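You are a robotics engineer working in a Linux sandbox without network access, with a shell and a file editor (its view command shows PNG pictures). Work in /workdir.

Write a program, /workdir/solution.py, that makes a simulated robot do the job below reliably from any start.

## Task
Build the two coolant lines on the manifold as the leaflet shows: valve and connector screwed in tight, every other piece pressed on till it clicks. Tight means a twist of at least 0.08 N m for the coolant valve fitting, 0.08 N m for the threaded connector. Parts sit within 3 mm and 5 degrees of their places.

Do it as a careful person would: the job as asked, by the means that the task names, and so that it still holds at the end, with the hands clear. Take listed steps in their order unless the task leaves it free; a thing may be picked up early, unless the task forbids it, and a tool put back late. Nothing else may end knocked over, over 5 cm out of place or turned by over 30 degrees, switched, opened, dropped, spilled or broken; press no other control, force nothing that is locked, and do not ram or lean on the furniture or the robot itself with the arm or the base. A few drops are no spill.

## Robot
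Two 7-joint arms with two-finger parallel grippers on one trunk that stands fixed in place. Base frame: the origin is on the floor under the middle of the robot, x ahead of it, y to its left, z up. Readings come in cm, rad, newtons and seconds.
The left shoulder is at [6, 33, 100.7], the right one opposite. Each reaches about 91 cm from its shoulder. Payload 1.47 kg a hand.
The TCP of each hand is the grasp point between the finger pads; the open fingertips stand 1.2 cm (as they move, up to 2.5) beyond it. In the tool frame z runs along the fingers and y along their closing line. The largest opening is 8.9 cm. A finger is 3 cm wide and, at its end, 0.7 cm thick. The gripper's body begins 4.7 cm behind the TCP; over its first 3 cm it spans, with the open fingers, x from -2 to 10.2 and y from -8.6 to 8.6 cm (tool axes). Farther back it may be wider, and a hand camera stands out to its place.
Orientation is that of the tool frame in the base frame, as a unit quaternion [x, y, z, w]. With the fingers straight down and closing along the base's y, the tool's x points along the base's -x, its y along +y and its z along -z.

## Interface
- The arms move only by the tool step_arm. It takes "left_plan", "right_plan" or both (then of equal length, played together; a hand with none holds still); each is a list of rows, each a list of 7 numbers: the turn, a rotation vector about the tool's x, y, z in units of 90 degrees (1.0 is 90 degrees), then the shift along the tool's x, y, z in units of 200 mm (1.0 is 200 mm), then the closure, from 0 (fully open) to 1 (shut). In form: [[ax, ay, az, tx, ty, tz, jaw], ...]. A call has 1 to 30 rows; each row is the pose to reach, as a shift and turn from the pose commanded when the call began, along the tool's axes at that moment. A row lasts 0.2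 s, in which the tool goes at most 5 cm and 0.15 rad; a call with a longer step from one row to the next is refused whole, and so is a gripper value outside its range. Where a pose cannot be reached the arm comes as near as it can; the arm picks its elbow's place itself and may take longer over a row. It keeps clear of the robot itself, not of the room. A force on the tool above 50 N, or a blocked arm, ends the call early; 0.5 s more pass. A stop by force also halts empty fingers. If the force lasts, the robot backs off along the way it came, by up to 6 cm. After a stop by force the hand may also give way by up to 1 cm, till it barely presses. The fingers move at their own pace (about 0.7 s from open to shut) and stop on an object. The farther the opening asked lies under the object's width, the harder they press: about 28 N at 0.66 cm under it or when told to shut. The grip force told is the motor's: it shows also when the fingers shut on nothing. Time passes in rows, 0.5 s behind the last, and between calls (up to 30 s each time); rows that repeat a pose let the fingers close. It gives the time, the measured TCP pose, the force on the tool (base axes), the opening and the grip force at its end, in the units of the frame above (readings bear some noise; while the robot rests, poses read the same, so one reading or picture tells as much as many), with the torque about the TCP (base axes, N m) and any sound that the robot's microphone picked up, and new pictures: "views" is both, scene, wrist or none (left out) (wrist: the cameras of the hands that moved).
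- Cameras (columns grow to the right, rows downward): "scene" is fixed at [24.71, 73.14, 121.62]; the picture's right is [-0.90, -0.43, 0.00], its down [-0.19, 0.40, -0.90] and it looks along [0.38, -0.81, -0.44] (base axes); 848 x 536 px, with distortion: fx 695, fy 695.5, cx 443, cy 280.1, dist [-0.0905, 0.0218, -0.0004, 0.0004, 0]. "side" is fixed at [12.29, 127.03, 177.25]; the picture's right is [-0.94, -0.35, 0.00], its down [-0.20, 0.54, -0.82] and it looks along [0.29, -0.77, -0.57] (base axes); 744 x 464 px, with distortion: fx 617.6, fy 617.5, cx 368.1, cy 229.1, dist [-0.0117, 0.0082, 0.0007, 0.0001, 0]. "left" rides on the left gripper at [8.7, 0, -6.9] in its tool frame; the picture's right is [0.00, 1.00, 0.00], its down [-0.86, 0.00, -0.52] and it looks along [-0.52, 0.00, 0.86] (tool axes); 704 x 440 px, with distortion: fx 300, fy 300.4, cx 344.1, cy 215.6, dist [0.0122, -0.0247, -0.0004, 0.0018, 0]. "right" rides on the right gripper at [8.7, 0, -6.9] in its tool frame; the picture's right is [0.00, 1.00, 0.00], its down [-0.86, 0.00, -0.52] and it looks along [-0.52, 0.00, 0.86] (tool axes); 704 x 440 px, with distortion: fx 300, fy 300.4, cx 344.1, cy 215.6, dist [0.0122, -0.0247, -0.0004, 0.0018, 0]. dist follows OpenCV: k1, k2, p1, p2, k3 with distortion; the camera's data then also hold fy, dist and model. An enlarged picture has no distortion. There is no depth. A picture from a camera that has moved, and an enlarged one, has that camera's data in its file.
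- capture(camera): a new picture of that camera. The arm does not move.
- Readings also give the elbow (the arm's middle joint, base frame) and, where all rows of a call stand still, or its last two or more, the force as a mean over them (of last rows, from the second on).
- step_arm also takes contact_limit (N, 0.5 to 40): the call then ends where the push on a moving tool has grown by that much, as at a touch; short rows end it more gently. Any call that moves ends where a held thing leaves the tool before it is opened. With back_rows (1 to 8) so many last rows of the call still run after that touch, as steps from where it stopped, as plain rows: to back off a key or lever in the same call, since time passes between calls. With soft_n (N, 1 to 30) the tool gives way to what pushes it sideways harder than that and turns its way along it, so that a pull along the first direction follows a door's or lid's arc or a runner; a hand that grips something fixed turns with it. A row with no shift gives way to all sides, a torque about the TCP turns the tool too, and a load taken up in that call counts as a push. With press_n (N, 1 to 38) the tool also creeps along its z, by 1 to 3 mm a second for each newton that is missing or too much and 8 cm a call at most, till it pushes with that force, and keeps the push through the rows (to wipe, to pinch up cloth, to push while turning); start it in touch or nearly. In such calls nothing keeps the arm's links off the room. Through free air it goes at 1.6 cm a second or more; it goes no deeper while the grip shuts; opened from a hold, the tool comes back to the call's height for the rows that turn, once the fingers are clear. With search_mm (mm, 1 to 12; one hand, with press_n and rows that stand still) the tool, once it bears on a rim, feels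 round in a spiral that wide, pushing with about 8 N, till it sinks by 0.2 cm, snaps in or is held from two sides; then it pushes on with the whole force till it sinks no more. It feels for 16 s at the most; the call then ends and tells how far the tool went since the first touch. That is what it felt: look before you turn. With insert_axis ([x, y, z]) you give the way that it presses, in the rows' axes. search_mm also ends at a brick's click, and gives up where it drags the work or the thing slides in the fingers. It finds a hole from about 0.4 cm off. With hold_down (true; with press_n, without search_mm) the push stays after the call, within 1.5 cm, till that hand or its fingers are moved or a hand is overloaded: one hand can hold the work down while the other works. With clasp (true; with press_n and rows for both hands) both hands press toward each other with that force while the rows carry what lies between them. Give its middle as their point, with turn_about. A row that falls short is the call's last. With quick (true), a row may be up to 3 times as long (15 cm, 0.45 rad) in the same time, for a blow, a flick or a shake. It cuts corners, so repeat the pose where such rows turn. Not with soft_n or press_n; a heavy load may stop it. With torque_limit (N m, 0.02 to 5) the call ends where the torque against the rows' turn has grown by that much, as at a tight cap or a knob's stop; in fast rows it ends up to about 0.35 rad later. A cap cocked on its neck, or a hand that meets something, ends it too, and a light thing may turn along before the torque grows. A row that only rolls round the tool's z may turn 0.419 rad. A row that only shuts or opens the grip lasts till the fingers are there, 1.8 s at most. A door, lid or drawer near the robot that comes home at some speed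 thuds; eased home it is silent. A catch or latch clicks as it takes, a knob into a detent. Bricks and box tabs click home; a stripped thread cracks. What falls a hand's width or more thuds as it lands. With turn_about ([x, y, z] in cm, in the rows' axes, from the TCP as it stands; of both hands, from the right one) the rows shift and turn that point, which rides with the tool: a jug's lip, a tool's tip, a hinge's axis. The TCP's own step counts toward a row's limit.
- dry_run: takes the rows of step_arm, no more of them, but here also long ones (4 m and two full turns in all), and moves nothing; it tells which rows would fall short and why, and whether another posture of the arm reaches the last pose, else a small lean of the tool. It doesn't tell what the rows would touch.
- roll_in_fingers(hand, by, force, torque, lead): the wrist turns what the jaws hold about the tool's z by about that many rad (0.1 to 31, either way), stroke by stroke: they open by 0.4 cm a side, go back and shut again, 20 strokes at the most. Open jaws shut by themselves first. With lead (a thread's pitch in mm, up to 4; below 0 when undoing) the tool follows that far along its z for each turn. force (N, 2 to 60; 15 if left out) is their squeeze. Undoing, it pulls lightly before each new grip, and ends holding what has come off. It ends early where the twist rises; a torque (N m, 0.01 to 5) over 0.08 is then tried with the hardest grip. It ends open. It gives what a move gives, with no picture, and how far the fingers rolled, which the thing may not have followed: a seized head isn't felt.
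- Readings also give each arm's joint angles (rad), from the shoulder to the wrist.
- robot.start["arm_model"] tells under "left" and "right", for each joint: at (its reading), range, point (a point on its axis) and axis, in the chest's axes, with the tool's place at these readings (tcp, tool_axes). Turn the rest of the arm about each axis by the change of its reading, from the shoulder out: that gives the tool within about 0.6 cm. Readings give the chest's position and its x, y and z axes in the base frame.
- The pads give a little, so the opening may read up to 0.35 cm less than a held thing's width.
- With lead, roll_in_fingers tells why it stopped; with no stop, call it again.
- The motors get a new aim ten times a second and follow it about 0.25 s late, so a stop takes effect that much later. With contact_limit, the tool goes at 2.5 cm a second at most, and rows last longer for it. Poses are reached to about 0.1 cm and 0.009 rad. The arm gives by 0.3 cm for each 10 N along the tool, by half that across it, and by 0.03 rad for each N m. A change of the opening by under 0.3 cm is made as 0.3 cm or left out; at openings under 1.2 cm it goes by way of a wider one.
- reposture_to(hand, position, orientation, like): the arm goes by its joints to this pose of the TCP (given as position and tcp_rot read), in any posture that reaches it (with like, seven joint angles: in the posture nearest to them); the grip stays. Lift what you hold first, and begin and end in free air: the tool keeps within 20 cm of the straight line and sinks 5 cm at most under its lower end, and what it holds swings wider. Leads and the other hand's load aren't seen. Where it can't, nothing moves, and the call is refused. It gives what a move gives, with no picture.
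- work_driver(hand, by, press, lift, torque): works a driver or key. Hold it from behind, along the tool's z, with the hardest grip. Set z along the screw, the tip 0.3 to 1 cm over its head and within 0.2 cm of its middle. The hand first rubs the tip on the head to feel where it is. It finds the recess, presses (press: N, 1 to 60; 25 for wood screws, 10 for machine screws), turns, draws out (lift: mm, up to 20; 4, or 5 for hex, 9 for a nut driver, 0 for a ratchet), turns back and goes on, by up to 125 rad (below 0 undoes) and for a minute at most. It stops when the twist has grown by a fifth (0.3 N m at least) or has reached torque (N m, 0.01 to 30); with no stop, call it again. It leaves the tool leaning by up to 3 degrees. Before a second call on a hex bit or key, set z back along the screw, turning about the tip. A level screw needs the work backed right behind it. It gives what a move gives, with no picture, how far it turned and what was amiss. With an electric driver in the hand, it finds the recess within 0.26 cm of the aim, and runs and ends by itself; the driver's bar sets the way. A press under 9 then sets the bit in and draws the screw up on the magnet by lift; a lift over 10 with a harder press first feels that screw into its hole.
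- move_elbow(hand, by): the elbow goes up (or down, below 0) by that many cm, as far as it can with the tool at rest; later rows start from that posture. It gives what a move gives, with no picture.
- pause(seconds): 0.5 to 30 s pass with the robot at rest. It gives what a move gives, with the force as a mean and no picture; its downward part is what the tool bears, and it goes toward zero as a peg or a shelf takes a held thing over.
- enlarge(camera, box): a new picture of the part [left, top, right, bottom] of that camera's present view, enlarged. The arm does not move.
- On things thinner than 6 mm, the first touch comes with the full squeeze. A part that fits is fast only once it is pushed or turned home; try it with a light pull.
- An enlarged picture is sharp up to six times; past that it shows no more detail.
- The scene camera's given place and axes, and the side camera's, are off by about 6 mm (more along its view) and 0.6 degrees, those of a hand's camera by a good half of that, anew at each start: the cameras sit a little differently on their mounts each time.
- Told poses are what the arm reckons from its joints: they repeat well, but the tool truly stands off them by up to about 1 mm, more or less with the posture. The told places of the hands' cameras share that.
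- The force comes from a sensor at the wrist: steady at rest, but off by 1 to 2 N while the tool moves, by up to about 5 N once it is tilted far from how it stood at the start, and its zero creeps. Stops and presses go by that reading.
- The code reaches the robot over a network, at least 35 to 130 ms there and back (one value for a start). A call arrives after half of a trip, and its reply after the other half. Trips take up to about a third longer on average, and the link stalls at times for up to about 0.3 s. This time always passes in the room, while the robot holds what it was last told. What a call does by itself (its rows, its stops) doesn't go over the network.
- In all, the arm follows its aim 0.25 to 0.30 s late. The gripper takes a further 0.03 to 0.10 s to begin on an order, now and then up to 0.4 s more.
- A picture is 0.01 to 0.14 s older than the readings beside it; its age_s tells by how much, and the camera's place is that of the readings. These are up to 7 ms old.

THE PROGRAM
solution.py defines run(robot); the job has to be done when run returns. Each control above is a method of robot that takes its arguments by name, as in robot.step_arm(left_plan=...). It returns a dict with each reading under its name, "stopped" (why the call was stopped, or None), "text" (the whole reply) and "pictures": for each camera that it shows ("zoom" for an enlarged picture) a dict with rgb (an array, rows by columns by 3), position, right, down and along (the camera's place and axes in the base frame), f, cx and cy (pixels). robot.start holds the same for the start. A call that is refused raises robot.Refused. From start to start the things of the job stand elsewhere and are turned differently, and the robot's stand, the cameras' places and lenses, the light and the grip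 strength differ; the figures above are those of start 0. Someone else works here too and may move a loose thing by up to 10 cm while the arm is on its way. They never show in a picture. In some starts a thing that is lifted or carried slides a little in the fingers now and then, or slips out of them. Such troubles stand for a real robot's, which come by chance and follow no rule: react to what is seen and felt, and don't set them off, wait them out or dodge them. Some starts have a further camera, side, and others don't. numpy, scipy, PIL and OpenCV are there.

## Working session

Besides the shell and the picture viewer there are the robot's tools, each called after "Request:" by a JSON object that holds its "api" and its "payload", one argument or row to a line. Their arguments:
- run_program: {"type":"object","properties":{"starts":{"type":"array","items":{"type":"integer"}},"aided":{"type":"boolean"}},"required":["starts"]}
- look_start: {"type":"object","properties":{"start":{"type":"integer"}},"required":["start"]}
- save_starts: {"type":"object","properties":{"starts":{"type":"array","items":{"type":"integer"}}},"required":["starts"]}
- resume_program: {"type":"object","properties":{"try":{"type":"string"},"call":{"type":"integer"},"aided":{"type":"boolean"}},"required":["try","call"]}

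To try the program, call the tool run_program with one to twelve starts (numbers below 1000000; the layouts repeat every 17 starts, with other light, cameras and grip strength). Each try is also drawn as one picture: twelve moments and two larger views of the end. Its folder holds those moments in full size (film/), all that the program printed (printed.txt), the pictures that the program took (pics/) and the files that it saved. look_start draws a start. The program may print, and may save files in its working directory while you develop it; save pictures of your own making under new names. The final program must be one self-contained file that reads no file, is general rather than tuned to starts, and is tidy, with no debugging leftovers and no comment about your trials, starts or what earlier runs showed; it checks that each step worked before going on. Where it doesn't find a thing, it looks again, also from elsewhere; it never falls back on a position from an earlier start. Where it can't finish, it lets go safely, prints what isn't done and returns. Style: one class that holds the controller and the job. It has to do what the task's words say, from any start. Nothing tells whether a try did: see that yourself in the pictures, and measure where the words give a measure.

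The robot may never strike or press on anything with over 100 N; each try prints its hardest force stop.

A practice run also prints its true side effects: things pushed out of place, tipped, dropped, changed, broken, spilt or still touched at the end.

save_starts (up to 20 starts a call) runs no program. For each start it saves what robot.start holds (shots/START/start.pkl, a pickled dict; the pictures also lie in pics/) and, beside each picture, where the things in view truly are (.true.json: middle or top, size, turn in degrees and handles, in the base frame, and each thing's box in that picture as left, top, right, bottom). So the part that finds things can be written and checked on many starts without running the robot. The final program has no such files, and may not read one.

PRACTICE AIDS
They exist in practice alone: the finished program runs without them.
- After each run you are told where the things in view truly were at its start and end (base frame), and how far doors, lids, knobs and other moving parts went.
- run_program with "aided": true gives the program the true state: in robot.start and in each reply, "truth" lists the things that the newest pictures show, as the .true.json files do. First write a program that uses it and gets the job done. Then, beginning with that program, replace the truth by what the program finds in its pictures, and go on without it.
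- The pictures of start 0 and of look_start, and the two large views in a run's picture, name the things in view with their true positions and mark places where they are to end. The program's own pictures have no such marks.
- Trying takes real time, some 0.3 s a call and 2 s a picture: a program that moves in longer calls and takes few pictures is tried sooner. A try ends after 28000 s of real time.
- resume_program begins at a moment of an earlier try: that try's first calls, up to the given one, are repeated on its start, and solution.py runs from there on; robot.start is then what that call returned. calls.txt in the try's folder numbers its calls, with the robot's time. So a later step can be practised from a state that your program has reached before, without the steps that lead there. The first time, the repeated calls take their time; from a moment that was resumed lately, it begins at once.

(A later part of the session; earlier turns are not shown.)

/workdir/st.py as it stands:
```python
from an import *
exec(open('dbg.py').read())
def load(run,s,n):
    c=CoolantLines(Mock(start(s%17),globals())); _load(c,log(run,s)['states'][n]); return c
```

```bash
cd /workdir && sed -n 400,700p src/g_class.py
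```

```text
        return min(self.hands, key=lambda hand: length(point - self.shoulder(hand)) - 4 * (hand == self.active))

    def find_bench(self):
        """Finds the manifold in the hands' first views, else in views with the hands turned."""
        views = [self.view(hand, self.lens[hand]) for hand in HANDS]
        for swing in (0.5, -1.0, 0.5, None):
            bench, score = find_manifold(views)
            if score > 0.4:
                break
            if swing is None:
                raise Setback("the manifold is not to be seen")
            for hand in HANDS:
                self.glide(hand, turned(self.tool(hand), rot_z(swing), self.tool(hand)[:3, 3]), contact_limit=8)
                views.append(self.view(hand, self.call("capture", camera=hand)["pictures"][hand]))
        self.bench, self.ends = {hand: bench for hand in HANDS}, bench_ends(views, bench)
        self.set_lane(0.88)

    def calibrate_hand(self, hand):
        """Measures the bench frame, as this arm reckons it, and its camera's mount from views of the manifold."""
        target = BLOCK_TOP / 2 * Z
        spots = self.vantages(hand, target, 17) + self.vantages(hand, target, 25)
        seen, views = [], []

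        def sameness(spot):
            return -2.5 * min((0.5 * length(rot_vector(spot.turn @ old.turn.T)) + 2 * angle_between(spot.sight, old.sight)
                               for old in seen), default=-2 * spot.sight[2])

        while len(views) < 13:
            seen.append(self.go_to_vantage(hand, spots, sameness))
            views.append(self.look_at(hand, target, 9))
            if len(views) in (7, 10, 13):
                bench, mount, marks = calibrate(views, find_manifold(views, pose())[0])
                if marks >= 16:
                    self.bench[hand], self.mount[hand] = self.bench[hand] @ bench, mount
                    self.hands.append(hand)
                    return
        print(f"The {hand} camera could not be calibrated.")

    def built(self):
        return [step.part for step in self.steps if step.part]

    def others(self, part):
        return [other for other in self.loose if other is not part]

    def terrain_with(self, parts):
        return make_terrain(with_parts(self.ground, parts))

    def remap(self):
        self.terrain = self.terrain_with(self.loose + self.built())

    def survey(self, distance=30.0):
        """Looks over the whole bench: finds the loose parts and maps all else."""
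        stations = [((-3, beside, 0), (0, 0, -1)) for beside in (-29, 0, 29)]
        stations += [((7, beside, 0), (0, 0, -1)) for beside in (-16, 16)]
        stations += [((3, beside, 0), (0.6, 0.01 * beside, -1)) for beside in (-35, -11, 11, 33)]
        first = self.nearest_hand(self.tool(self.active)[:3, 3]) == "left"
        views, (height, width) = [], self.lens["left"]["rgb"].shape[:2]
        for target, sight in sorted(stations, key=lambda station: station[0][1], reverse=first):
            hand = self.nearest_hand(target)
            try:
                self.go_to_vantage(hand, self.vantages(hand, np.array(target, float), distance),
                                   lambda spot: 5 * angle_between(spot.sight, sight) + 1.5 * (1 + spot.turn[1, 1]))
            except Setback:
                continue
            views += [self.look(hand, (left * width, 0, (left + 0.57) * width, 0.68 * height)) for left in (0, 0.43)]
        if len(views) < 6:
            raise Setback("the bench cannot be looked over")
        self.ends = np.sort([*self.ends, *bench_ends(views, pose())])[[0, -1]]
        front, back = free_depth(views)
        wanted = [step.shape for step in self.steps if not step.part]
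        self.loose = find_parts(views, (BACK > front - 2) & (BACK < back + 1) & (BESIDE < 48), wanted, self.built())
        self.ground = map_ground(views, front, back, self.loose + self.built())
        self.remap()
        self.set_lane(1.0)

    def inspect(self, part, views):
        """Fits a loose part and its neighbours to near views."""
        everything = self.loose + self.built()
        for near in sorted(self.loose, key=lambda other: distance_between(other, part)):
            if distance_between(near, part) < 7:
                trial = Record(shape=near.shape, frame=near.frame)
                if refine(trial, views, [other for other in everything if other is not near]) > 0.42:
                    near.frame = trial.frame
                elif near is part:
                    raise Setback(f"the {part.shape.name} is not where it was")
        self.remap()

    # ------------------------------------------------------------ planning

    def approach(self, hand, tool, terrain, near=None):
        """The posture for a tool pose that the arm can also come down to from over everything, or None."""
        found = self.posture(hand, tool, near, terrain)
        rise = max(5.5, 2.0 - headroom(terrain.passing, carry(tool, np.vstack(hand_points(3.0)))))
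        return found if found and self.posture(hand, shifted(tool, rise * Z), terrain=terrain) else None

    def best_pinch(self, part, others, hands, for_fitting, sequel):
        """The best way for one of the hands to take a part that also allows what is to follow, or None.

        The sequel gives the worth of what follows, or None, from a hand, the part's pose in it and the width.
        """
        terrain = self.terrain_with(others)
        options = pinches(part, terrain, for_fitting)
        for option in options:
            option.merit += 0.15 * min(self.setbacks, 3) * self.random.normal()
        plans, settled, worth = [], set(), {}
        for option in sorted(options, key=lambda option: -option.merit):
            held, attitude = inverse(option.tool) @ part.frame, np.round(option.tool[:3, :3], 2).tobytes()
            for hand in hands if attitude not in settled else ():
                key = hand, *np.round(8 * held[:3, 2]), *np.round(4 * held[:3, 3])
                if key not in worth:
                    worth[key] = sequel(hand, held, option.width)
                if worth[key] is not None:
                    settled.add(attitude)
                    found = self.approach(hand, option.tool, terrain)
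                    if found:
                        plans.append(Record(**vars(option), hand=hand, joints=found.joints, held=held, fitting=for_fitting,
                                            value=option.merit + worth[key] - 0.4 * found.cost + 0.2 * (hand == self.active)))
            if len(plans) > 24:
                break
        return max(plans, key=lambda plan: plan.value, default=None)

    def best_tool(self, hand, tools, terrain, near=None):
        """Of tool poses with their merit, the best one that the arm reaches, or None."""
        plans = []
        outward = unit((tools[0][0][:3, 3] - self.shoulder(hand)) * [1, 1, 0]) if tools else None
        for tool, merit in sorted(tools, key=lambda entry: -entry[1] - entry[0][:3, 2] @ outward):
            found = self.approach(hand, tool, terrain, near) if len(plans) < 5 else None
            if found:
                plans.append(Record(tool=tool, joints=found.joints, value=merit - 0.4 * found.cost))
        return max(plans, key=lambda plan: plan.value, default=None)

    def fitting_pinch(self, part, step, hands):
        """The best way to take a part from where it lies straight to its place, with the earlier steps done."""
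        earlier = self.steps[:self.steps.index(step)]
        others = [other for other in self.others(part) if self.step_of(other) not in earlier]
        others += [before.part or before for before in earlier]
        terrain = self.terrain_with(others)

        def sequel(hand, held, width):
            plan = self.best_tool(hand, upright_tools(step, held, width, terrain, True), terrain)
            return plan and plan.value

        return self.best_pinch(part, others, hands, True, sequel)

    def step_of(self, part):
        """The last step that may still need this part."""
        return [step for step in self.steps if step.shape is part.shape and not step.part][-1]

    def lies_ready(self, part):
        """Whether the fingers get a good hold of a part where it lies, in a way that fits its step."""
        plan = self.fitting_pinch(part, self.step_of(part), self.hands)
        return plan is not None and plan.merit > 2.0

    def places_for(self, part, clear_of):
        """Free spots, each as a list of poses for a part: first where it would lie ready, then anywhere else."""
        heights = with_parts(self.ground, self.others(part) + self.built())
        here, around, spare = part.frame, spread(heights, 0.8), []
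        spots = [spot for spot in free_spots(heights, part.shape) if not clear_of or length(spot - middle_of(clear_of)) > 12]
        for spot in spots[:8]:
            ready, free = [], []
            for heading in np.radians([0, 180, 90, 270, 45, 135, 225, 315]):
                part.frame = laid_down(part.shape, spot, heading, pose(rot(np.pi / 2 * X)))
                if headroom(around, carry(part.frame, part.shape.skin)) > -0.1 and max(apart(part.frame, here)) > 0.7:
                    (ready if self.lies_ready(part) else free).append((spot, heading))
            part.frame = here
            if free and length(spot - carry(here, part.shape.middle)) > 5:
                spare.append(free)
            if ready:
                yield ready
        yield from spare

    def moving_pinch(self, part, places, hands):
        """The best way to take a part to one of these places."""
        others = self.others(part) + self.built()
        terrain = self.terrain_with(others)

        def sequel(hand, held, width):
            plan = self.best_tool(hand, laying_tools(part.shape, places, held, width, terrain, 0.5), terrain)
            return plan and plan.value

        return self.best_pinch(part, others, hands, False, sequel)

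    def ease(self, part, others):
        """The merit of the best way to pick a part up at all, among these others and what is built."""
        plan = self.best_pinch(part, others + self.built(), self.hands, False, lambda *_: 0.0)
        return plan.merit if plan else -np.inf

    # ------------------------------------------------------------ handling

    def plan_closely(self, part, planner):
        """Looks closely at a loose part and brings the hand above it, as the planner (given the hands) says."""
        plan = planner(self.hands)
        if plan is None:
            return None
        hand, middle = plan.hand, middle_of(part)
        self.inspect(part, self.close_views(hand, middle, 7.0, 0.87))
        plan = planner([hand])
        if plan:
            self.hover(hand, plan.tool, plan.joints, 5.5)
            if coverage(part.shape, part.frame, self.look_at(hand, middle, 7.0)) < 0.7:
                raise Setback(f"the {part.shape.name} has been moved")
        return plan

    def take(self, part, planner):
        """Picks up a loose part as the planner says, and tells whether it found a way."""
        plan = self.plan_closely(part, planner)
        if plan is None:
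            return False
        hand = plan.hand
        self.grip(hand, plan.opening)
        self.move_freely(hand, shifted(plan.tool, -2.2 * plan.down))
        touched = self.glide(hand, plan.tool, 0.25, contact_limit=3)
        miss = (self.tool(hand) - plan.tool)[:3, 3]
        if touched:
            self.glide(hand, shifted(self.tool(hand), -0.02 * plan.down))
        if -miss @ plan.down > max(0.2, plan.depth - 0.3):
            raise Setback(f"the fingers met something beside the {part.shape.name}")
        self.grip(hand, 0.0)
        if not -0.5 - 0.8 * (part.shape is VALVE) < self.width(hand) - plan.width < 0.3 + 0.8 * (part.shape is VALVE):
            raise Setback(f"the fingers did not close on the {part.shape.name}")
        slid = (self.tool(hand) - plan.tool)[:3, 3] @ plan.tool[:3, :3] * [1, 0, 1]
        self.held = Record(hand=hand, part=part, pose=shifted(plan.held, -slid), width=self.width(hand))
        if part.shape is VALVE and plan.fitting:
            self.held.pose[1, 3] = np.sign(self.held.pose[1, 1]) * (self.held.width / 2 - 1.08)
        self.loose.remove(part)
        self.remap()
        self.move_freely(hand, shifted(self.tool(hand), -1.5 * plan.down), 0.5)
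        self.rise(hand, 3.5)
        self.check_hold()
        return True

    def check_hold(self):
        """Makes sure that the part is still in the fingers, and sees how it sits there."""
        hand, shape = self.held.hand, self.held.part.shape
        if abs(self.width(hand) - self.held.width) > 0.5:
            raise Setback(f"the {shape.name} slipped out of the fingers")
        tool = self.tool(hand)
        frame = tool @ self.held.pose
        view = self.look_at(hand, carry(frame, shape.middle), shape.radius + 1.2)
        firm = np.array([0.7, 0.7 if shape is VALVE else 3.0, 0.7, 2.5, 2.5, 2.5])[:, None] * np.kron(np.eye(2), tool[:3, :3].T)
        alike = [other for other in self.loose + self.built() if other.shape.colour == shape.colour]
        for spreads in ((0.6, 0.4, 0.3, 0.2), (0.15, 0.1, 0.07, 0.07, 0.05)):
            frame = fit(shape, frame, evidence(shape, frame, [view], alike, 2 * spreads[0]), spreads, firm)
        if coverage(shape, frame, view) < 0.35:
            raise Setback(f"the {shape.name} is not seen in the fingers")
        ends = np.outer([0, shape.height], Z)
        if length(carry(frame, ends) - carry(tool @ self.held.pose, ends)).max() > 0.25:
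            self.held.pose = inverse(tool) @ frame

    def release(self, opening):
        """Opens the fingers a little beyond a width, and tells where the part is left."""
        hand, part = self.held.hand, self.held.part
        part.frame, self.held = self.tool(hand) @ self.held.pose, None
        self.grip(hand, min(WIDEST, opening + 0.15 + 2 * PLAY))
        return part

    def lay_down(self, places):
        hand = self.held.hand
        tools = laying_tools(self.held.part.shape, places, self.held.pose, self.held.width, self.terrain, 2.5)
        plan = self.best_tool(hand, tools, self.terrain, self.joints(hand))
        if plan is None:
            raise Setback(f"no place to lay the {self.held.part.shape.name} down")
        self.hover(hand, plan.tool, plan.joints, 4.0)
        self.move_freely(hand, shifted(plan.tool, 1.2 * Z))
        self.glide(hand, shifted(plan.tool, -0.1 * Z), 0.15, contact_limit=2.5)
        self.loose.append(self.release(self.width(hand)))
        self.remap()
        self.rise(hand, 4.0)

    def move_aside(self, part, clear_of=None):
        """Moves a part to a better place, and tells whether the fingers could get at it."""
        if self.ease(part, self.others(part)) > -np.inf:
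            for places in self.places_for(part, clear_of):
                if self.take(part, lambda hands: self.moving_pinch(part, places, hands)):
                    self.lay_down(places)
                    return True
        return False

    def uncover(self, part):
        """Moves away a neighbour that hinders the fingers, and tells whether one could be moved."""
        alone = self.ease(part, [])
        eases = {other: self.ease(part, [other]) for other in self.others(part) if distance_between(other, part) < 12}
        return any(self.move_aside(other, part) for other in sorted(eases, key=eases.get) if eases[other] < alone - 0.1)

    def best_push(self, part, hands):
        """The best way for one of the hands to push a part to where it has more room, or None."""
        heights = with_parts(self.ground, self.others(part) + self.built())
        terrain, plans = make_terrain(heights), []

        def worth(placed):
            ease = max((pinch.merit for pinch in pinches(placed, terrain, False)), default=0)
            return ease + room_around(placed, heights) + 0.05 * min(length(placed.frame[:2, 3]), 14)

        least = worth(part) + 0.3
        for shift, placed in slides(part, heights):
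            gain = worth(placed) - least
            tools = pushing_tools(part, shift, terrain, self.terrain) if gain > 0 else []
            for hand in hands:
                plan = self.best_tool(hand, tools, self.terrain)
                if plan and self.posture(hand, shifted(plan.tool, shift), plan.joints, terrain):
                    plans.append(Record(tool=plan.tool, joints=plan.joints, hand=hand, shift=shift,
```

```bash
cd /workdir && sed -n 700,991p src/g_class.py
```

```text
                    plans.append(Record(tool=plan.tool, joints=plan.joints, hand=hand, shift=shift,
                                        value=plan.value + gain - 0.08 * length(shift)))
        return max(plans, key=lambda plan: plan.value, default=None)

    def nudge(self, part):
        """Pushes a part out of a tight place with the fingertips, and tells whether there was a way."""
        plan = self.plan_closely(part, lambda hands: self.best_push(part, hands))
        if plan is None:
            return False
        hand = plan.hand
        self.grip(hand, 0.0)
        self.move_freely(hand, shifted(plan.tool, 2.5 * Z))
        if not self.glide(hand, plan.tool, 0.25, contact_limit=3):
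            self.glide(hand, shifted(plan.tool, plan.shift + 0.5 * unit(plan.shift)), 0.3, contact_limit=5)
            self.glide(hand, shifted(self.tool(hand), -0.3 * unit(plan.shift)))
        self.rise(hand, 4.0)
        self.survey()
        return True

    def lay_out(self):
        """Moves the parts so that each lies ready for its step, while nothing stands in the way yet."""
        dealt_with = []
        for _ in range(16):
            part = next((part for part in self.loose if part not in dealt_with and not self.lies_ready(part)), None)
            if part is None:
                return
            if self.move_aside(part) or not (self.uncover(part) or self.nudge(part)):
                dealt_with.append(part)

    def fetch(self, step):
        for _ in range(6):
            parts = [part for part in self.loose if part.shape is step.shape]
            if not parts:
                raise Setback(f"the {step.shape.name} is not to be found")
            parts.sort(key=lambda part: length(part.frame[:2, 3]))
            if any(self.take(part, lambda hands: self.fitting_pinch(part, step, hands)) for part in parts):
                return
            if not any(remedy(part) for remedy in (self.move_aside, self.uncover, self.nudge) for part in parts):
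                break
        raise Setback(f"the fingers cannot get at the {step.shape.name}")

    def set_on(self, step):
        """Stands the held part in its port or on its ball; one that goes on a ball is pressed as hard as the grip bears."""
        hand, name = self.held.hand, step.shape.name
        plan = self.best_tool(hand, upright_tools(step, self.held.pose, self.held.width, self.terrain), self.terrain, self.joints(hand))
        if plan is None:
            raise Setback(f"the {name} is not held in a way that fits")
        foot = plan.tool @ self.held.pose
        self.hover(hand, plan.tool, plan.joints, 3.0)
        self.move_freely(hand, shifted(plan.tool, 2.5 * Z))
        self.check_hold()
        options = [tool for tool, _ in upright_tools(step, self.held.pose, self.held.width, self.terrain)]
        goal = min(options, key=lambda tool: length(rot_vector(tool[:3, :3] @ plan.tool[:3, :3].T)), default=None)
        if goal is None or length(rot_vector(goal[:3, :3] @ plan.tool[:3, :3].T)) > 0.6:
            raise Setback(f"the {name} has slid in the fingers")
        self.move_freely(hand, shifted(goal, 1.8 * Z), 0.5)
        self.move_freely(hand, shifted(goal, 1.3 * Z), 0.25)
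        clicks = self.clicks
        self.glide(hand, shifted(goal, -0.25 * Z), 0.1, contact_limit=4)

        def height():
            return (self.tool(hand) - goal)[2, 3] - SEATED * bool(step.below)

        first = height()
        for _ in range(2):
            if step.below and height() > 0.12 and self.clicks == clicks:
                self.settle(hand, SEATING_PUSH)
                self.wiggle(hand)
        if step.below and self.clicks == clicks:
            self.settle(hand, SEATING_PUSH)
        if height() > (0.45 if step.below else 0.22):
            self.feel_in(hand, 8, 4)
        if height() > 0.42 + 0.1 * (first - height() > 0.3):
            raise Setback(f"the {name} did not find its place")
        if step.shape.swivels and self.clicks == clicks:
            self.settle(hand, GRIP_BEARS)
        self.relax(hand)
        step.part = self.release(max(self.width(hand), np.ptp(step.shape.points @ self.held.pose[1, :3])))
        step.fast = self.clicks > clicks
        step.part.frame[:3, 3] = foot[:3, 3]
        self.remap()
        self.rise(hand, 2.0)

    def reach_down(self, frame, headings, opening, turn):
        """Brings a hand above a frame with its fingers along the frame's axis, in one of these headings.

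        It has to be able to make a turn, given as a rotation vector, from there.
        """
        plans = []
        for hand, heading in product(self.hands, headings):
            tool = frame @ pose(rot_z(heading) @ TOOL_DOWN, fingertip(opening) * Z)
            found = [self.posture(hand, turned(tool, rot(share * turn), frame[:3, 3]), terrain=self.terrain)
                     for share in (0, 0.5, 1)]
            if all(found) and abs(found[0].joints - found[2].joints).max() < length(turn) + 0.8:
                plans.append((sum(f.cost for f in found) / 3 + 0.1 * length(found[0].joints - self.joints(hand))
                              - (hand == self.active), hand, tool, found[0].joints))
        if not plans:
            raise Setback("no arm reaches the place from above")
        _, hand, tool, joints = min(plans, key=lambda plan: plan[0])
        self.use(hand)
        self.hover(hand, tool, joints, 3.0)
        self.grip(hand, opening)
        return hand, tool

    def pinch_top(self, step, turn, by_body=False):
        """Takes a part that stands in its place from above: by its crown, or the valve by its body beside the handle."""
        shape, axis = step.shape, step.part.frame[:3, 2]
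        (height, width), headings = shape.crown, (0, 180) if shape.wide else range(0, 360, 30)
        if by_body:
            height, width, headings = 2.4, 2.15, (90, 270)
        hand, tool = self.reach_down(shifted(step.part.frame, height * axis), np.radians(headings), width + 1.35, turn)
        self.move_freely(hand, shifted(tool, (shape.height - height + 0.25) * axis))
        self.move_freely(hand, tool, 0.3)
        self.grip(hand, 0.0)
        if abs(self.width(hand) - width) > 0.3:
            raise Setback(f"the fingers did not close on the {shape.name}")
        return hand, tool

    def turn_in_port(self, step, twist):
        """Lifts a fitting just off its thread, turns it and sets it down again."""
        hand, tool = self.pinch_top(step, twist * Z)
        self.glide(hand, shifted(tool, 0.27 * Z), 0.1)
        self.twist(hand, twist)
        self.glide(hand, shifted(self.tool(hand), -0.5 * Z), 0.08, contact_limit=4)
        self.let_go_of_top(hand)
        step.part.frame = step.part.frame @ pose(rot_z(twist))

    def let_go_of_top(self, hand):
        self.relax(hand)
        self.grip(hand, self.width(hand) + 1.35)
        self.rise(hand, 2.0)

    def screw_in(self, step):
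        """Starts a fitting's thread under a light push, and runs it in till a little of it is left."""
        hand, tool = self.pinch_top(step, -0.8 * Z)
        self.glide(hand, shifted(tool, -0.3 * Z), 0.1)
        self.twist(hand, -0.8)
        self.glide(hand, self.tool(hand))
        self.call("roll_in_fingers", hand=hand, by=THREAD_TURNS * 2 * np.pi - 1.3, force=15, torque=0.06, lead=THREAD_PITCH_MM)
        self.aim[hand], step.part.frame[2, 3] = self.told(hand), step.frame[2, 3]
        self.let_go_of_top(hand)

    def tighten(self, step):
        """Turns a fitting on in small steps till it resists enough, and tells whether it did."""
        hand, twists = self.pinch_top(step, -1.9 * Z)[0], [0.0, 0.0]
        while len(twists) < 22 and np.mean(twists[-2:]) < TIGHT_NM:
            self.twist(hand, -0.1 if max(twists[-2:]) < 0.05 else -0.04)
            twists.append(self.borne(hand)[5])
        self.let_go_of_top(hand)
        return np.mean(twists[-2:]) >= TIGHT_NM

    def turn_valve_on(self, step, angle):
        """Turns the tight valve further by its body, which bears more twist than its ball."""
        hand = self.pinch_top(step, -angle * Z, by_body=True)[0]
        self.twist(hand, -angle, swing=0.03)
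        self.let_go_of_top(hand)
        step.part.frame = step.part.frame @ pose(rot_z(-angle))

    def press_on(self, step):
        """Takes a part on its ball from above, turns it as it is to stand and, if it is not yet fast, presses it home."""
        stands = step.part.frame
        turn = rot_vector(step.frame[:3, :3] @ stands[:3, :3].T)
        hand = self.pinch_top(step, turn)[0]
        spring = step.fast * step.shape.swivels * (0.015 * unit(turn * [1, 1, 0]) + 0.1 * turn * [1, 1, 0])
        self.lead(hand, turned(self.tool(hand), rot(spring) @ rot(turn), carry(stands, JOINT)))
        step.fast = step.fast or self.push(hand, HARDEST_PUSH)
        self.let_go_of_top(hand)
        step.part.frame = step.frame

    def examine(self, step):
        """Looks at a step's place, notes how its part stands there, and tells how far that is from finished."""
        shape, middle = step.shape, carry(step.frame, step.shape.middle)
        facing = step.part.frame[:3, 1] if shape is VALVE else None
        views = self.close_views(self.nearest_hand(middle), middle, shape.radius + 2.5, 0.55, facing)
        others, starts = [part for part in self.built() + self.loose if part is not step.part], [step.part.frame]
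        if shape.swivels:
            starts += [step.frame @ turned(pose(rot_z(twist)), rot(0.35 * lean), JOINT) for lean in (X, -X, Y, -Y)
                       for twist in np.radians([0, 60, 120] if shape.wide else [0])]
        trials = [Record(shape=shape, frame=frame) for frame in starts]
        scores = [refine(trial, views, others, 0.4) for trial in trials]
        seen = inverse(step.frame) @ trials[int(np.argmax(scores))].frame
        offset, tilt = carry(seen, JOINT) - JOINT, angle_between(seen[:3, 2], Z)
        lean = rot(tilt * unit(np.cross(Z, seen[:3, 2])))
        twist = yaw_of(lean.T @ seen[:3, :3])
        if shape is not VALVE:
            twist = shape.wide * ((twist + np.pi / 2) % np.pi - np.pi / 2)
        if max(scores) < 0.3 or length(offset[:2]) > 0.4 or offset[2] > 0.75 or tilt > (0.7 if shape.swivels else 0.25):
            step.part, step.fast = None, False
            raise Setback(f"the {shape.name} does not stand in its place")
        stands = turned(pose(rot_z(twist)), lean if shape.swivels else np.eye(3), JOINT)
        step.part.frame = step.frame @ shifted(stands, max(offset[2], 0) * Z)
        self.remap()
        return Record(score=max(scores), aside=length(offset[:2]), high=offset[2], tilt=tilt, twist=twist, askew=np.hypot(tilt, twist))

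    def fasten(self, step):
        """Screws a fitting tight. Its thread takes whole turns, so the valve's handle is first set as it is to end."""
        found = self.examine(step)
        if found.high > 0.25:
            for _ in range(5 if step.shape is VALVE else 0):
                if abs(found.twist - TIGHTENING) > 0.06:
                    self.turn_in_port(step, np.clip(TIGHTENING - found.twist, -2, 2))
                    found = self.examine(step)
            self.screw_in(step)
        step.fast = any(self.tighten(step) for _ in range(4))
        found = self.examine(step)
        for _ in range(2):
            if step.fast and 0.035 < found.twist < 0.5:
                self.turn_valve_on(step, found.twist)
                found = self.examine(step)
        return found

    def click_on(self, step):
        """Presses a part on till it clicks, and aims a nozzle till it stands as it should."""
        found = self.examine(step)
        for _ in range(5):
            if not step.fast or step.shape.swivels and found.askew > ASKEW:
                self.press_on(step)
                found = self.examine(step)
        return found

    def carry_out(self, step):
        step.done = False
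        if step.part is None:
            self.fetch(step)
            self.set_on(step)
        found = self.click_on(step) if step.below else self.fasten(step)
        step.fast &= found.high < 0.25
        if not step.fast:
            raise Setback(f"the {step.shape.name} is not home")
        if step.shape.swivels and found.askew > MOST_ASKEW:
            raise Setback(f"the {step.shape.name} stands askew")
        step.done = True

    def clear_hand(self):
        """Lays down what is still held, and gets the hand clear of things."""
        hand = self.active
        if self.held and self.width(hand) > 0.5:
            self.glide(hand, self.above(hand, self.tool(hand), 1.0), contact_limit=15)
            spots = free_spots(with_parts(self.ground, self.loose + self.built()), self.held.part.shape)
            self.lay_down(list(product(spots[:4], np.radians(np.arange(0, 360, 45)))))
        self.held = None
        if self.opening[hand] == 0:
            self.grip(hand, self.width(hand) + 2 * PLAY)
        self.glide(hand, self.above(hand, self.tool(hand), 1.0), contact_limit=15)

    def recover(self):
        self.clear_hand()
        self.survey(30.0 - 3 * (self.setbacks % 3))

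    def persist(self, action, remedy):
        """Does something, again after a remedy each time it does not work out, and tells whether it did."""
        for self.setbacks in range(ATTEMPTS):
            try:
                if self.setbacks:
                    remedy()
                action()
                return True
            except Setback as setback:
                print(f"Setback: {setback}.")
        return False

    def prepare(self):
        if self.ends is None:
            self.find_bench()
        for hand in sorted(HANDS, key=lambda hand: -length(self.shoulder(hand))):
            if hand not in self.hands and length(self.shoulder(hand)[:2]) < 78:
                self.calibrate_hand(hand)
        if not self.hands:
            raise Setback("no camera could be calibrated")
        self.set_lane(1.0)
        self.survey()

    def build(self):
        self.persist(self.lay_out, self.recover)
        return all(self.persist(lambda: self.carry_out(step), self.recover) for step in self.steps if not step.done)

    def withdraw(self):
        if self.held or self.opening[self.active] == 0:
            self.clear_hand()
        for hand in HANDS:
            self.rest(hand)

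    def run(self):
        built = self.persist(self.prepare, lambda: self.active and self.clear_hand()) and self.build()
        if self.active:
            self.persist(self.withdraw, self.clear_hand)
        undone = [step.shape.name for step in self.steps if not step.done]
        print("Both coolant lines are built." if built else "Not done: " + ", ".join(undone))


def run(robot):
    CoolantLines(robot).run()
```

```bash
cd /workdir && cat dbg.py && cat sim.py && cat ed.py && cat e16.py
```

```text
# ---- development harness
import pickle,time,traceback
STOP=None; TRIES=6; RESUME=None; EXP=None
import io,zlib
_SH={x.name:x for x in(VALVE,CONNECTOR,SHORT_HOSE,LONG_HOSE,BRANCH,ROUND_NOZZLE,FLAT_NOZZLE)}
_KEYS=('white','mount','bench','opening','aim','hands','active','ends','lane','resting','steps','loose','held','ground','clicks','state','idle')
class _P(pickle.Pickler):
    def persistent_id(s,o):
        if o is Record: return 'Record'
        return o.name if isinstance(o,Record) and hasattr(o,'skin') else None
class _U(pickle.Unpickler):
    def persistent_load(s,n): return Record if n=='Record' else _SH[n]
def _save(s):
    d={k:getattr(s,k) for k in _KEYS}; d['state']={k:v for k,v in d['state'].items() if k not in('pictures','text')}
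    b=io.BytesIO(); _P(b).dump(d); return zlib.compress(b.getvalue(),1)
def _load(s,b):
    for k,v in _U(io.BytesIO(zlib.decompress(b))).load().items(): setattr(s,k,v)
    s.remap()
    for st in s.steps:
        if not hasattr(st,'fast'): st.fast=st.done

def tell(s,tag,name):
    import builtins
    h=s.active; s.N[0]+=1; T=s.robot.capture(camera=h)['truth']
    m=f"{tag} {[(t['name'][:5],*t['centre'],t['yaw'],t['tilt']) for t in T if any(n in t['name'] for n in name.split()) and t['centre'][2]>75.5]} w{s.width(h)} F{s.borne(h)}"
    builtins.print(m); s.LOG('TRUTH '+m)
def _wrap(s,name,show=None):
    f=getattr(s,name)
    def g(*a,**k):
        t=time.process_time(); d=' '.join(x.shape.name if hasattr(x,'shape') and hasattr(x.shape,'name') else x for x in a if isinstance(x,str) or isinstance(x,Record))
        name=='lies_ready' or s.LOG(f"> {name} {d}"); s.tag.append(name)
        if name not in('close_views','lies_ready'): s.STATES[s.N[0]]=_save(s)
        try: r=f(*a,**k)
        finally: s.tag.pop()
        if show: s.LOG(f"< {name} {d} {show(r)} cpu{time.process_time()-t:.1f}")
        return r
    setattr(s,name,g)
def run(robot):
    np.set_printoptions(precision=2,suppress=True,linewidth=200)
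    if RESUME: robot.start['pictures']={h:robot.capture(camera=h)['pictures'][h] for h in HANDS}
    s=CoolantLines(robot); pics=[]; lines=[]; s.tag=['top']; N=[0]; snaps=[]
    s.STATES={}; s.N=N
    s.LOG=lambda m: lines.append(f"[{N[0]}] {m}")
    raw=s.call
    def call(c,**k):
        N[0]+=1
        try: r=raw(c,**k)
        except Setback:
            s.LOG(f"refused {c} {k} from {s.joints(k.get('hand','left'))}"); raise
        h=k.get('hand') or k.get('camera') or ('left' if 'left_plan' in k else 'right')
        if c=='enlarge':
            p=dict(r['pictures']['zoom']); p['rgb']=cv2.imencode('.jpg',p['rgb'][:,:,::-1],[1,97,cv2.IMWRITE_JPEG_SAMPLING_FACTOR,0x111111])[1]
            p.update(hand=h,tag='/'.join(s.tag[1:]),w=s.width(h),bench=s.bench[h],mount=s.mount[h],white=s.white[h],n=N[0],tool=s.tool(h),truth=r.get('truth'),
                     parts=[(q.shape.name,q.frame.copy()) for q in s.loose+s.built()],held=s.held and (s.held.part.shape.name,s.held.pose.copy())); pics.append(p)
        elif c!='reposture_to' or r['stopped']:
            ex=[l for l in r['text'].splitlines() if not l.startswith(('left','right','clock','chest'))]
            s.LOG(f"   {c[:4]} {h[0]} { {a:b for a,b in k.items() if a in('contact_limit','press_n','search_mm','torque_limit')} or ''} p{s.tool(h)[:3,3]} F{np.array(r[h+'_ft_force'])@s.bench[h][:3,:3]} Tz{r[h+'_ft_torque'][2]} w{s.width(h)} g{r[h+'_gripper_force']} {' '.join(ex).replace('the force on the tool changed by as much as was asked','TOUCH').split('; the commanded pose')[0][:230]} {' '.join(l for l in ex if 'heard' in l)}")
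        return r
    s.call=call
    rr=s.rows
    def rows(h,steps,**o):
        r=rr(h,steps,**o); e=inverse(s.bench[h])@s.aim[h]; lines[-1]+=f" aim-p{(e-s.tool(h))[:3,3]} n{len(steps)} q{s.joints(h)}"; return r
    s.rows=rows
    ga=s.go_along
    def go_along(h,way):
        k=len(lines); ok=ga(h,way); lines[k:]=[f"[{N[0]}]    go {h[0]} n{len(way)} {'' if ok else 'STRAYED'} p{s.tool(h)[:3,3]} q{s.joints(h)} dq{abs(s.joints(h)-way[-1]).max():.2f}"]; return ok
    s.go_along=go_along
    be=s.bring_elbow
    def bring_elbow(h,J):
        k=len(lines); z=s.state[h+'_elbow'][2]; p=s.tool(h); be(h,J)
        if len(lines)>k: lines[k:]=[f"[{N[0]}]    elbow {s.state[h+'_elbow'][2]-z:.1f} moved{length((p-s.tool(h))[:3,3]):.2f} q{s.joints(h)} dq{abs(s.joints(h)-J).max():.2f}"]
    s.bring_elbow=bring_elbow
    P=lambda p: p and f"{p.hand} merit{p.merit:.2f} val{p.value:.2f} w{p.width:.2f} d{p.depth:.2f} z{p.tool[:3,2]} axis{p.held[:3,2]} foot{p.held[:3,3]}"
    for n in('nudge','move_aside','uncover','turn_valve_on','take','lay_down','set_on','screw_in','tighten','turn_in_port','press_on','recover','close_views','carry_out'): _wrap(s,n)
    _wrap(s,'calibrate_hand',lambda r:[(h,s.bench[h][:3,3]) for h in s.hands])
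    def sv(r): snaps.append((s.ground,[(q.shape.name,q.frame.copy()) for q in s.loose],dict(s.bench),s.lane,list(s.hands))); return [(q.shape.name[:3],round(q.score,2)) for q in s.loose]
    _wrap(s,'survey',sv); _wrap(s,'lies_ready')
    _wrap(s,'check_hold',lambda r:f"axis{s.held.pose[:3,2]} x{s.held.pose[:3,0]} foot{s.held.pose[:3,3]}")
    _wrap(s,'examine',lambda r:{k:round(float(v),3) for k,v in vars(r).items()})
    for n in('fitting_pinch','moving_pinch'):
        def mk(f,n=n):
            def g(*a):
                r=f(*a)
                if s.tag[-1]!='lies_ready': s.LOG(f"  {n} {P(r)}")
                return r
            return g
        setattr(s,n,mk(getattr(s,n)))
    import builtins
    globals()['print']=lambda *a:(s.LOG('!! '+' '.join(map(str,a))),builtins.print(f'[{N[0]}]',*a))
    globals()['ATTEMPTS']=TRIES
    if STOP is not None:
        class Halt(BaseException): pass
        f=s.carry_out
        def co(step):
            if s.steps.index(step)>=STOP: raise Halt()
            f(step)
        s.carry_out=co
    try:
        if RESUME:
            import base64
            _load(s,base64.b64decode(RESUME[1])); N[0]=(globals().get("AT") or RESUME[0])+2
            if EXP: EXP(s,robot)
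            else: s.build(); s.withdraw()
        else: s.run()
    except BaseException as e:
        if type(e).__name__!='Halt': builtins.print(traceback.format_exc()[-900:])
    builtins.print('calls',N[0],'clock',round(s.state['clock']),'cpu',round(time.process_time()))
    open('trace.txt','w').write('\n'.join(lines)); pickle.dump(dict(pics=pics,snaps=snaps,states=s.STATES),open('log.pkl','wb'))
"""offline whole-job simulation: planning and routing only"""
import an
from st import *
import traceback
RUNS={**{s:43 for s in(0,1,3,5,6,7,9)},**{s:44 for s in(8,10,11,12,13,14,15,16)},2:39,4:37}
def survey_views(s):
    P=log(RUNS[s],s)['pics']; i=[p['tag'] for p in P].index('survey'); out=[]
    while i<len(P) and P[i]['tag']=='survey': out.append(V(P[i])); i+=1
    return out
def resurvey(s):
    views=survey_views(s); front,back=free_depth(views)
    loose=find_parts(views,(BACK>front-2)&(BACK<back+1)&(BESIDE<48),ALLS,[])
    pickle.dump((map_ground(views,front,back,loose),[(p.shape.name,p.frame) for p in loose],bench_ends(views,pose())),open(f'/tmp/sv{s}.pkl','wb'))
    return s,len(loose),bench_ends(views,pose()),round(front,1)
def surveyed(s):
    L=log(RUNS[s],s); tr=open(f'runs/{RUNS[s]:03d}_start{s}/trace.txt').read().splitlines()
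    n=[int(l[1:l.index(']')]) for l in tr if '> survey' in l][0]
    c=CoolantLines(Mock(start(s),globals()))
    for k,v in _U(io.BytesIO(zlib.decompress(L['states'][n]))).load().items(): setattr(c,k,v)
    g,loose,bench,lane,hands=L['snaps'][0]
    g,loose,ends=pickle.load(open(f'/tmp/sv{s}.pkl','rb')); c.ends=np.sort([*c.ends,*ends])[[0,-1]]
    c.ground,c.loose,c.bench,c.hands=g,parts_of(loose),bench,hands
    c.steps=leaflet_steps()
    if not hasattr(c,'resting') or c.resting is None: c.resting=dict.fromkeys(HANDS)
    c.remap(); c.set_lane(1.0)
    return c
from st import _U
def simulate(s,verbose=False,mod=None):
    c=surveyed(s); c.robot=M=Mock2(start(s),globals()); M.bind(c); out=[]; ymin=[0.0]; worst=[9.0]
    if mod: mod(c)
    step_arm=M.step_arm
    def sa(**k):
        r=step_arm(**k); h='left' if 'left_plan' in k else 'right'
        ymin[0]=min(ymin[0],c.arm_places(h,r[h+'_joint angles'])[1][:,1].min()); return r
    M.step_arm=sa
    M.roll_in_fingers=lambda **k:{'stopped':None,'text':''}
    c.look_at=lambda *a:None; c.inspect=lambda *a:None; c.check_hold=lambda:None; an.coverage=lambda *a:1.0
    want=[2.0]
    def grip(h,o):
        c.opening[h]=o; c.state[h+'_gripper_width']=o if o>0 else want[0]
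    c.grip=grip
    bp=c.best_pinch
    def best_pinch(*a):
        p=bp(*a)
        if p: want[0]=p.width
        return p
    c.best_pinch=best_pinch
    pt=c.pinch_top
    def pinch_top(step,twist=0.0,by_body=False):
        want[0]=2.15 if by_body else 1.45; return pt(step,twist,by_body)
    c.pinch_top=pinch_top
    po=c.press_on
    def press_on(step): want[0]=0.0; po(step)
    c.press_on=press_on
    c.push=lambda h,f:f>25
    c.relax=lambda h:None
    gl=c.glide
    def glide(h,goal,stride=1.5,swing=0.12,**o):
        if o.get('contact_limit')==3 and not c.held and c.opening[h]>0:
            low=headroom(c.ground,carry(goal,hand_points(round(c.opening[h],1))[0]))
            if low<0: gl(h,shifted(goal,-low*Z),stride,swing); return 'touch'
        return gl(h,goal,stride,swing,**o)
    c.glide=glide
    def tighten(step):
        h=c.pinch_top(step,-1.9)[0]; c.twist(h,-1.7); c.let_go_of_top(h)
        step.part.frame=step.frame@pose(rot_z(0.1)); return True
    c.tighten=tighten
    def examine(step):
        middle, facing = carry(step.frame, step.shape.middle), step.part.frame[:3, 1] if step.shape is VALVE else None
        c.close_views(c.nearest_hand(middle), middle, step.shape.radius + 2.5, 0.55, facing)
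        tw=yaw_of(step.frame[:3,:3].T@step.part.frame[:3,:3]); hi=0.0 if step.done else 0.4
        step.part.frame=step.frame@pose(rot_z(tw),hi*Z); c.remap()
        return Record(twist=tw,high=hi)
    c.examine=examine
    pushed=[None]; bpu=c.best_push
    def best_push(part,hands):
        p=bpu(part,hands); pushed[0]=p and (part,p); return p
    c.best_push=best_push
    def survey(*a):
        if pushed[0]:
            part,p=pushed[0]; pushed[0]=None; f=shifted(part.frame,p.shift); H=with_parts(c.ground,c.others(part))
            part.frame=shifted(f,-max(0,headroom(H,carry(f,part.shape.skin)))*Z); c.remap(); out.append(f'push:{part.shape.name[:3]}{p.shift[:2].round()}')
    c.survey=survey
    def note(name,fmt):
        f=getattr(c,name)
        def g(*a):
            t=time.process_time(); r=f(*a); m=fmt(a,r)
            if m: out.append(m); verbose and print(m,f'{time.process_time()-t:.0f}s',flush=True)
            return r
        setattr(c,name,g)
    note('lay_down',lambda a,r:'mv:'+c.loose[-1].shape.name[:3]+(str(middle_of(c.loose[-1]).round()) if verbose else ''))
    if verbose:
        for nm in('move_aside','uncover','nudge'): note(nm,lambda a,r,nm=nm:f'  {nm} {a[0].shape.name} {middle_of(a[0]).round()} {r}')
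    note('carry_out',lambda a,r:a[0].shape.name[:3].upper())
    def pr(*a): out.append('!'+a[0].replace('Setback: ','')); verbose and print(*a,flush=True)
    an.print=pr; an.ATTEMPTS=3
    t=time.process_time()
    try: ok=c.build(); c.persist(c.withdraw,c.clear_hand)
    except Exception: ok=False; out.append(traceback.format_exc()[-500:])
    return f"{s:2d} {'OK ' if ok else 'BAD'} rows{M.rows} cpu{time.process_time()-t:.0f} y{ymin[0]:.1f} lane{c.lane[0]:.1f} "+' '.join(out),c
def one(s): return simulate(s)[0]
if __name__=='__main__':
    S=eval(sys.argv[1])
    if len(sys.argv)>2:
        from multiprocessing import Pool
        print(Pool(2).map(resurvey,S))
    elif isinstance(S,int): print(simulate(S,True)[0])
    else:
        from multiprocessing import Pool
        for r in Pool(2).imap(one,S): print(r,flush=True)
def sub(f,a,b):
    import glob
    f=glob.glob(f'/workdir/src/{f}*.py')[0]; s=open(f).read(); assert s.count(a)==1,(f,s.count(a),a); open(f,'w').write(s.replace(a,b))
def between(f,a,b,new):
    import glob
    f=glob.glob(f'/workdir/src/{f}*.py')[0]; s=open(f).read(); i=s.index(a); j=s.index(b,i); open(f,'w').write(s[:i]+new+s[j:])
def EXP(s,robot):
    import builtins
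    ex=s.examine
    def examine(st):
        r=ex(st); tell(s,'ex '+' '.join(f'{np.degrees(v):.1f}' for v in(r.tilt,r.twist)),'flat valve'); return r
    s.examine=examine
    st=s.steps[7]; s.carry_out(st)
    for aim in((0.1,0.15,0.4),(-0.1,0.05,-0.3)):
        f=st.frame; st.frame=f@turned(pose(),rot(aim),JOINT); s.press_on(st); st.frame=f
        s.carry_out(st)
```

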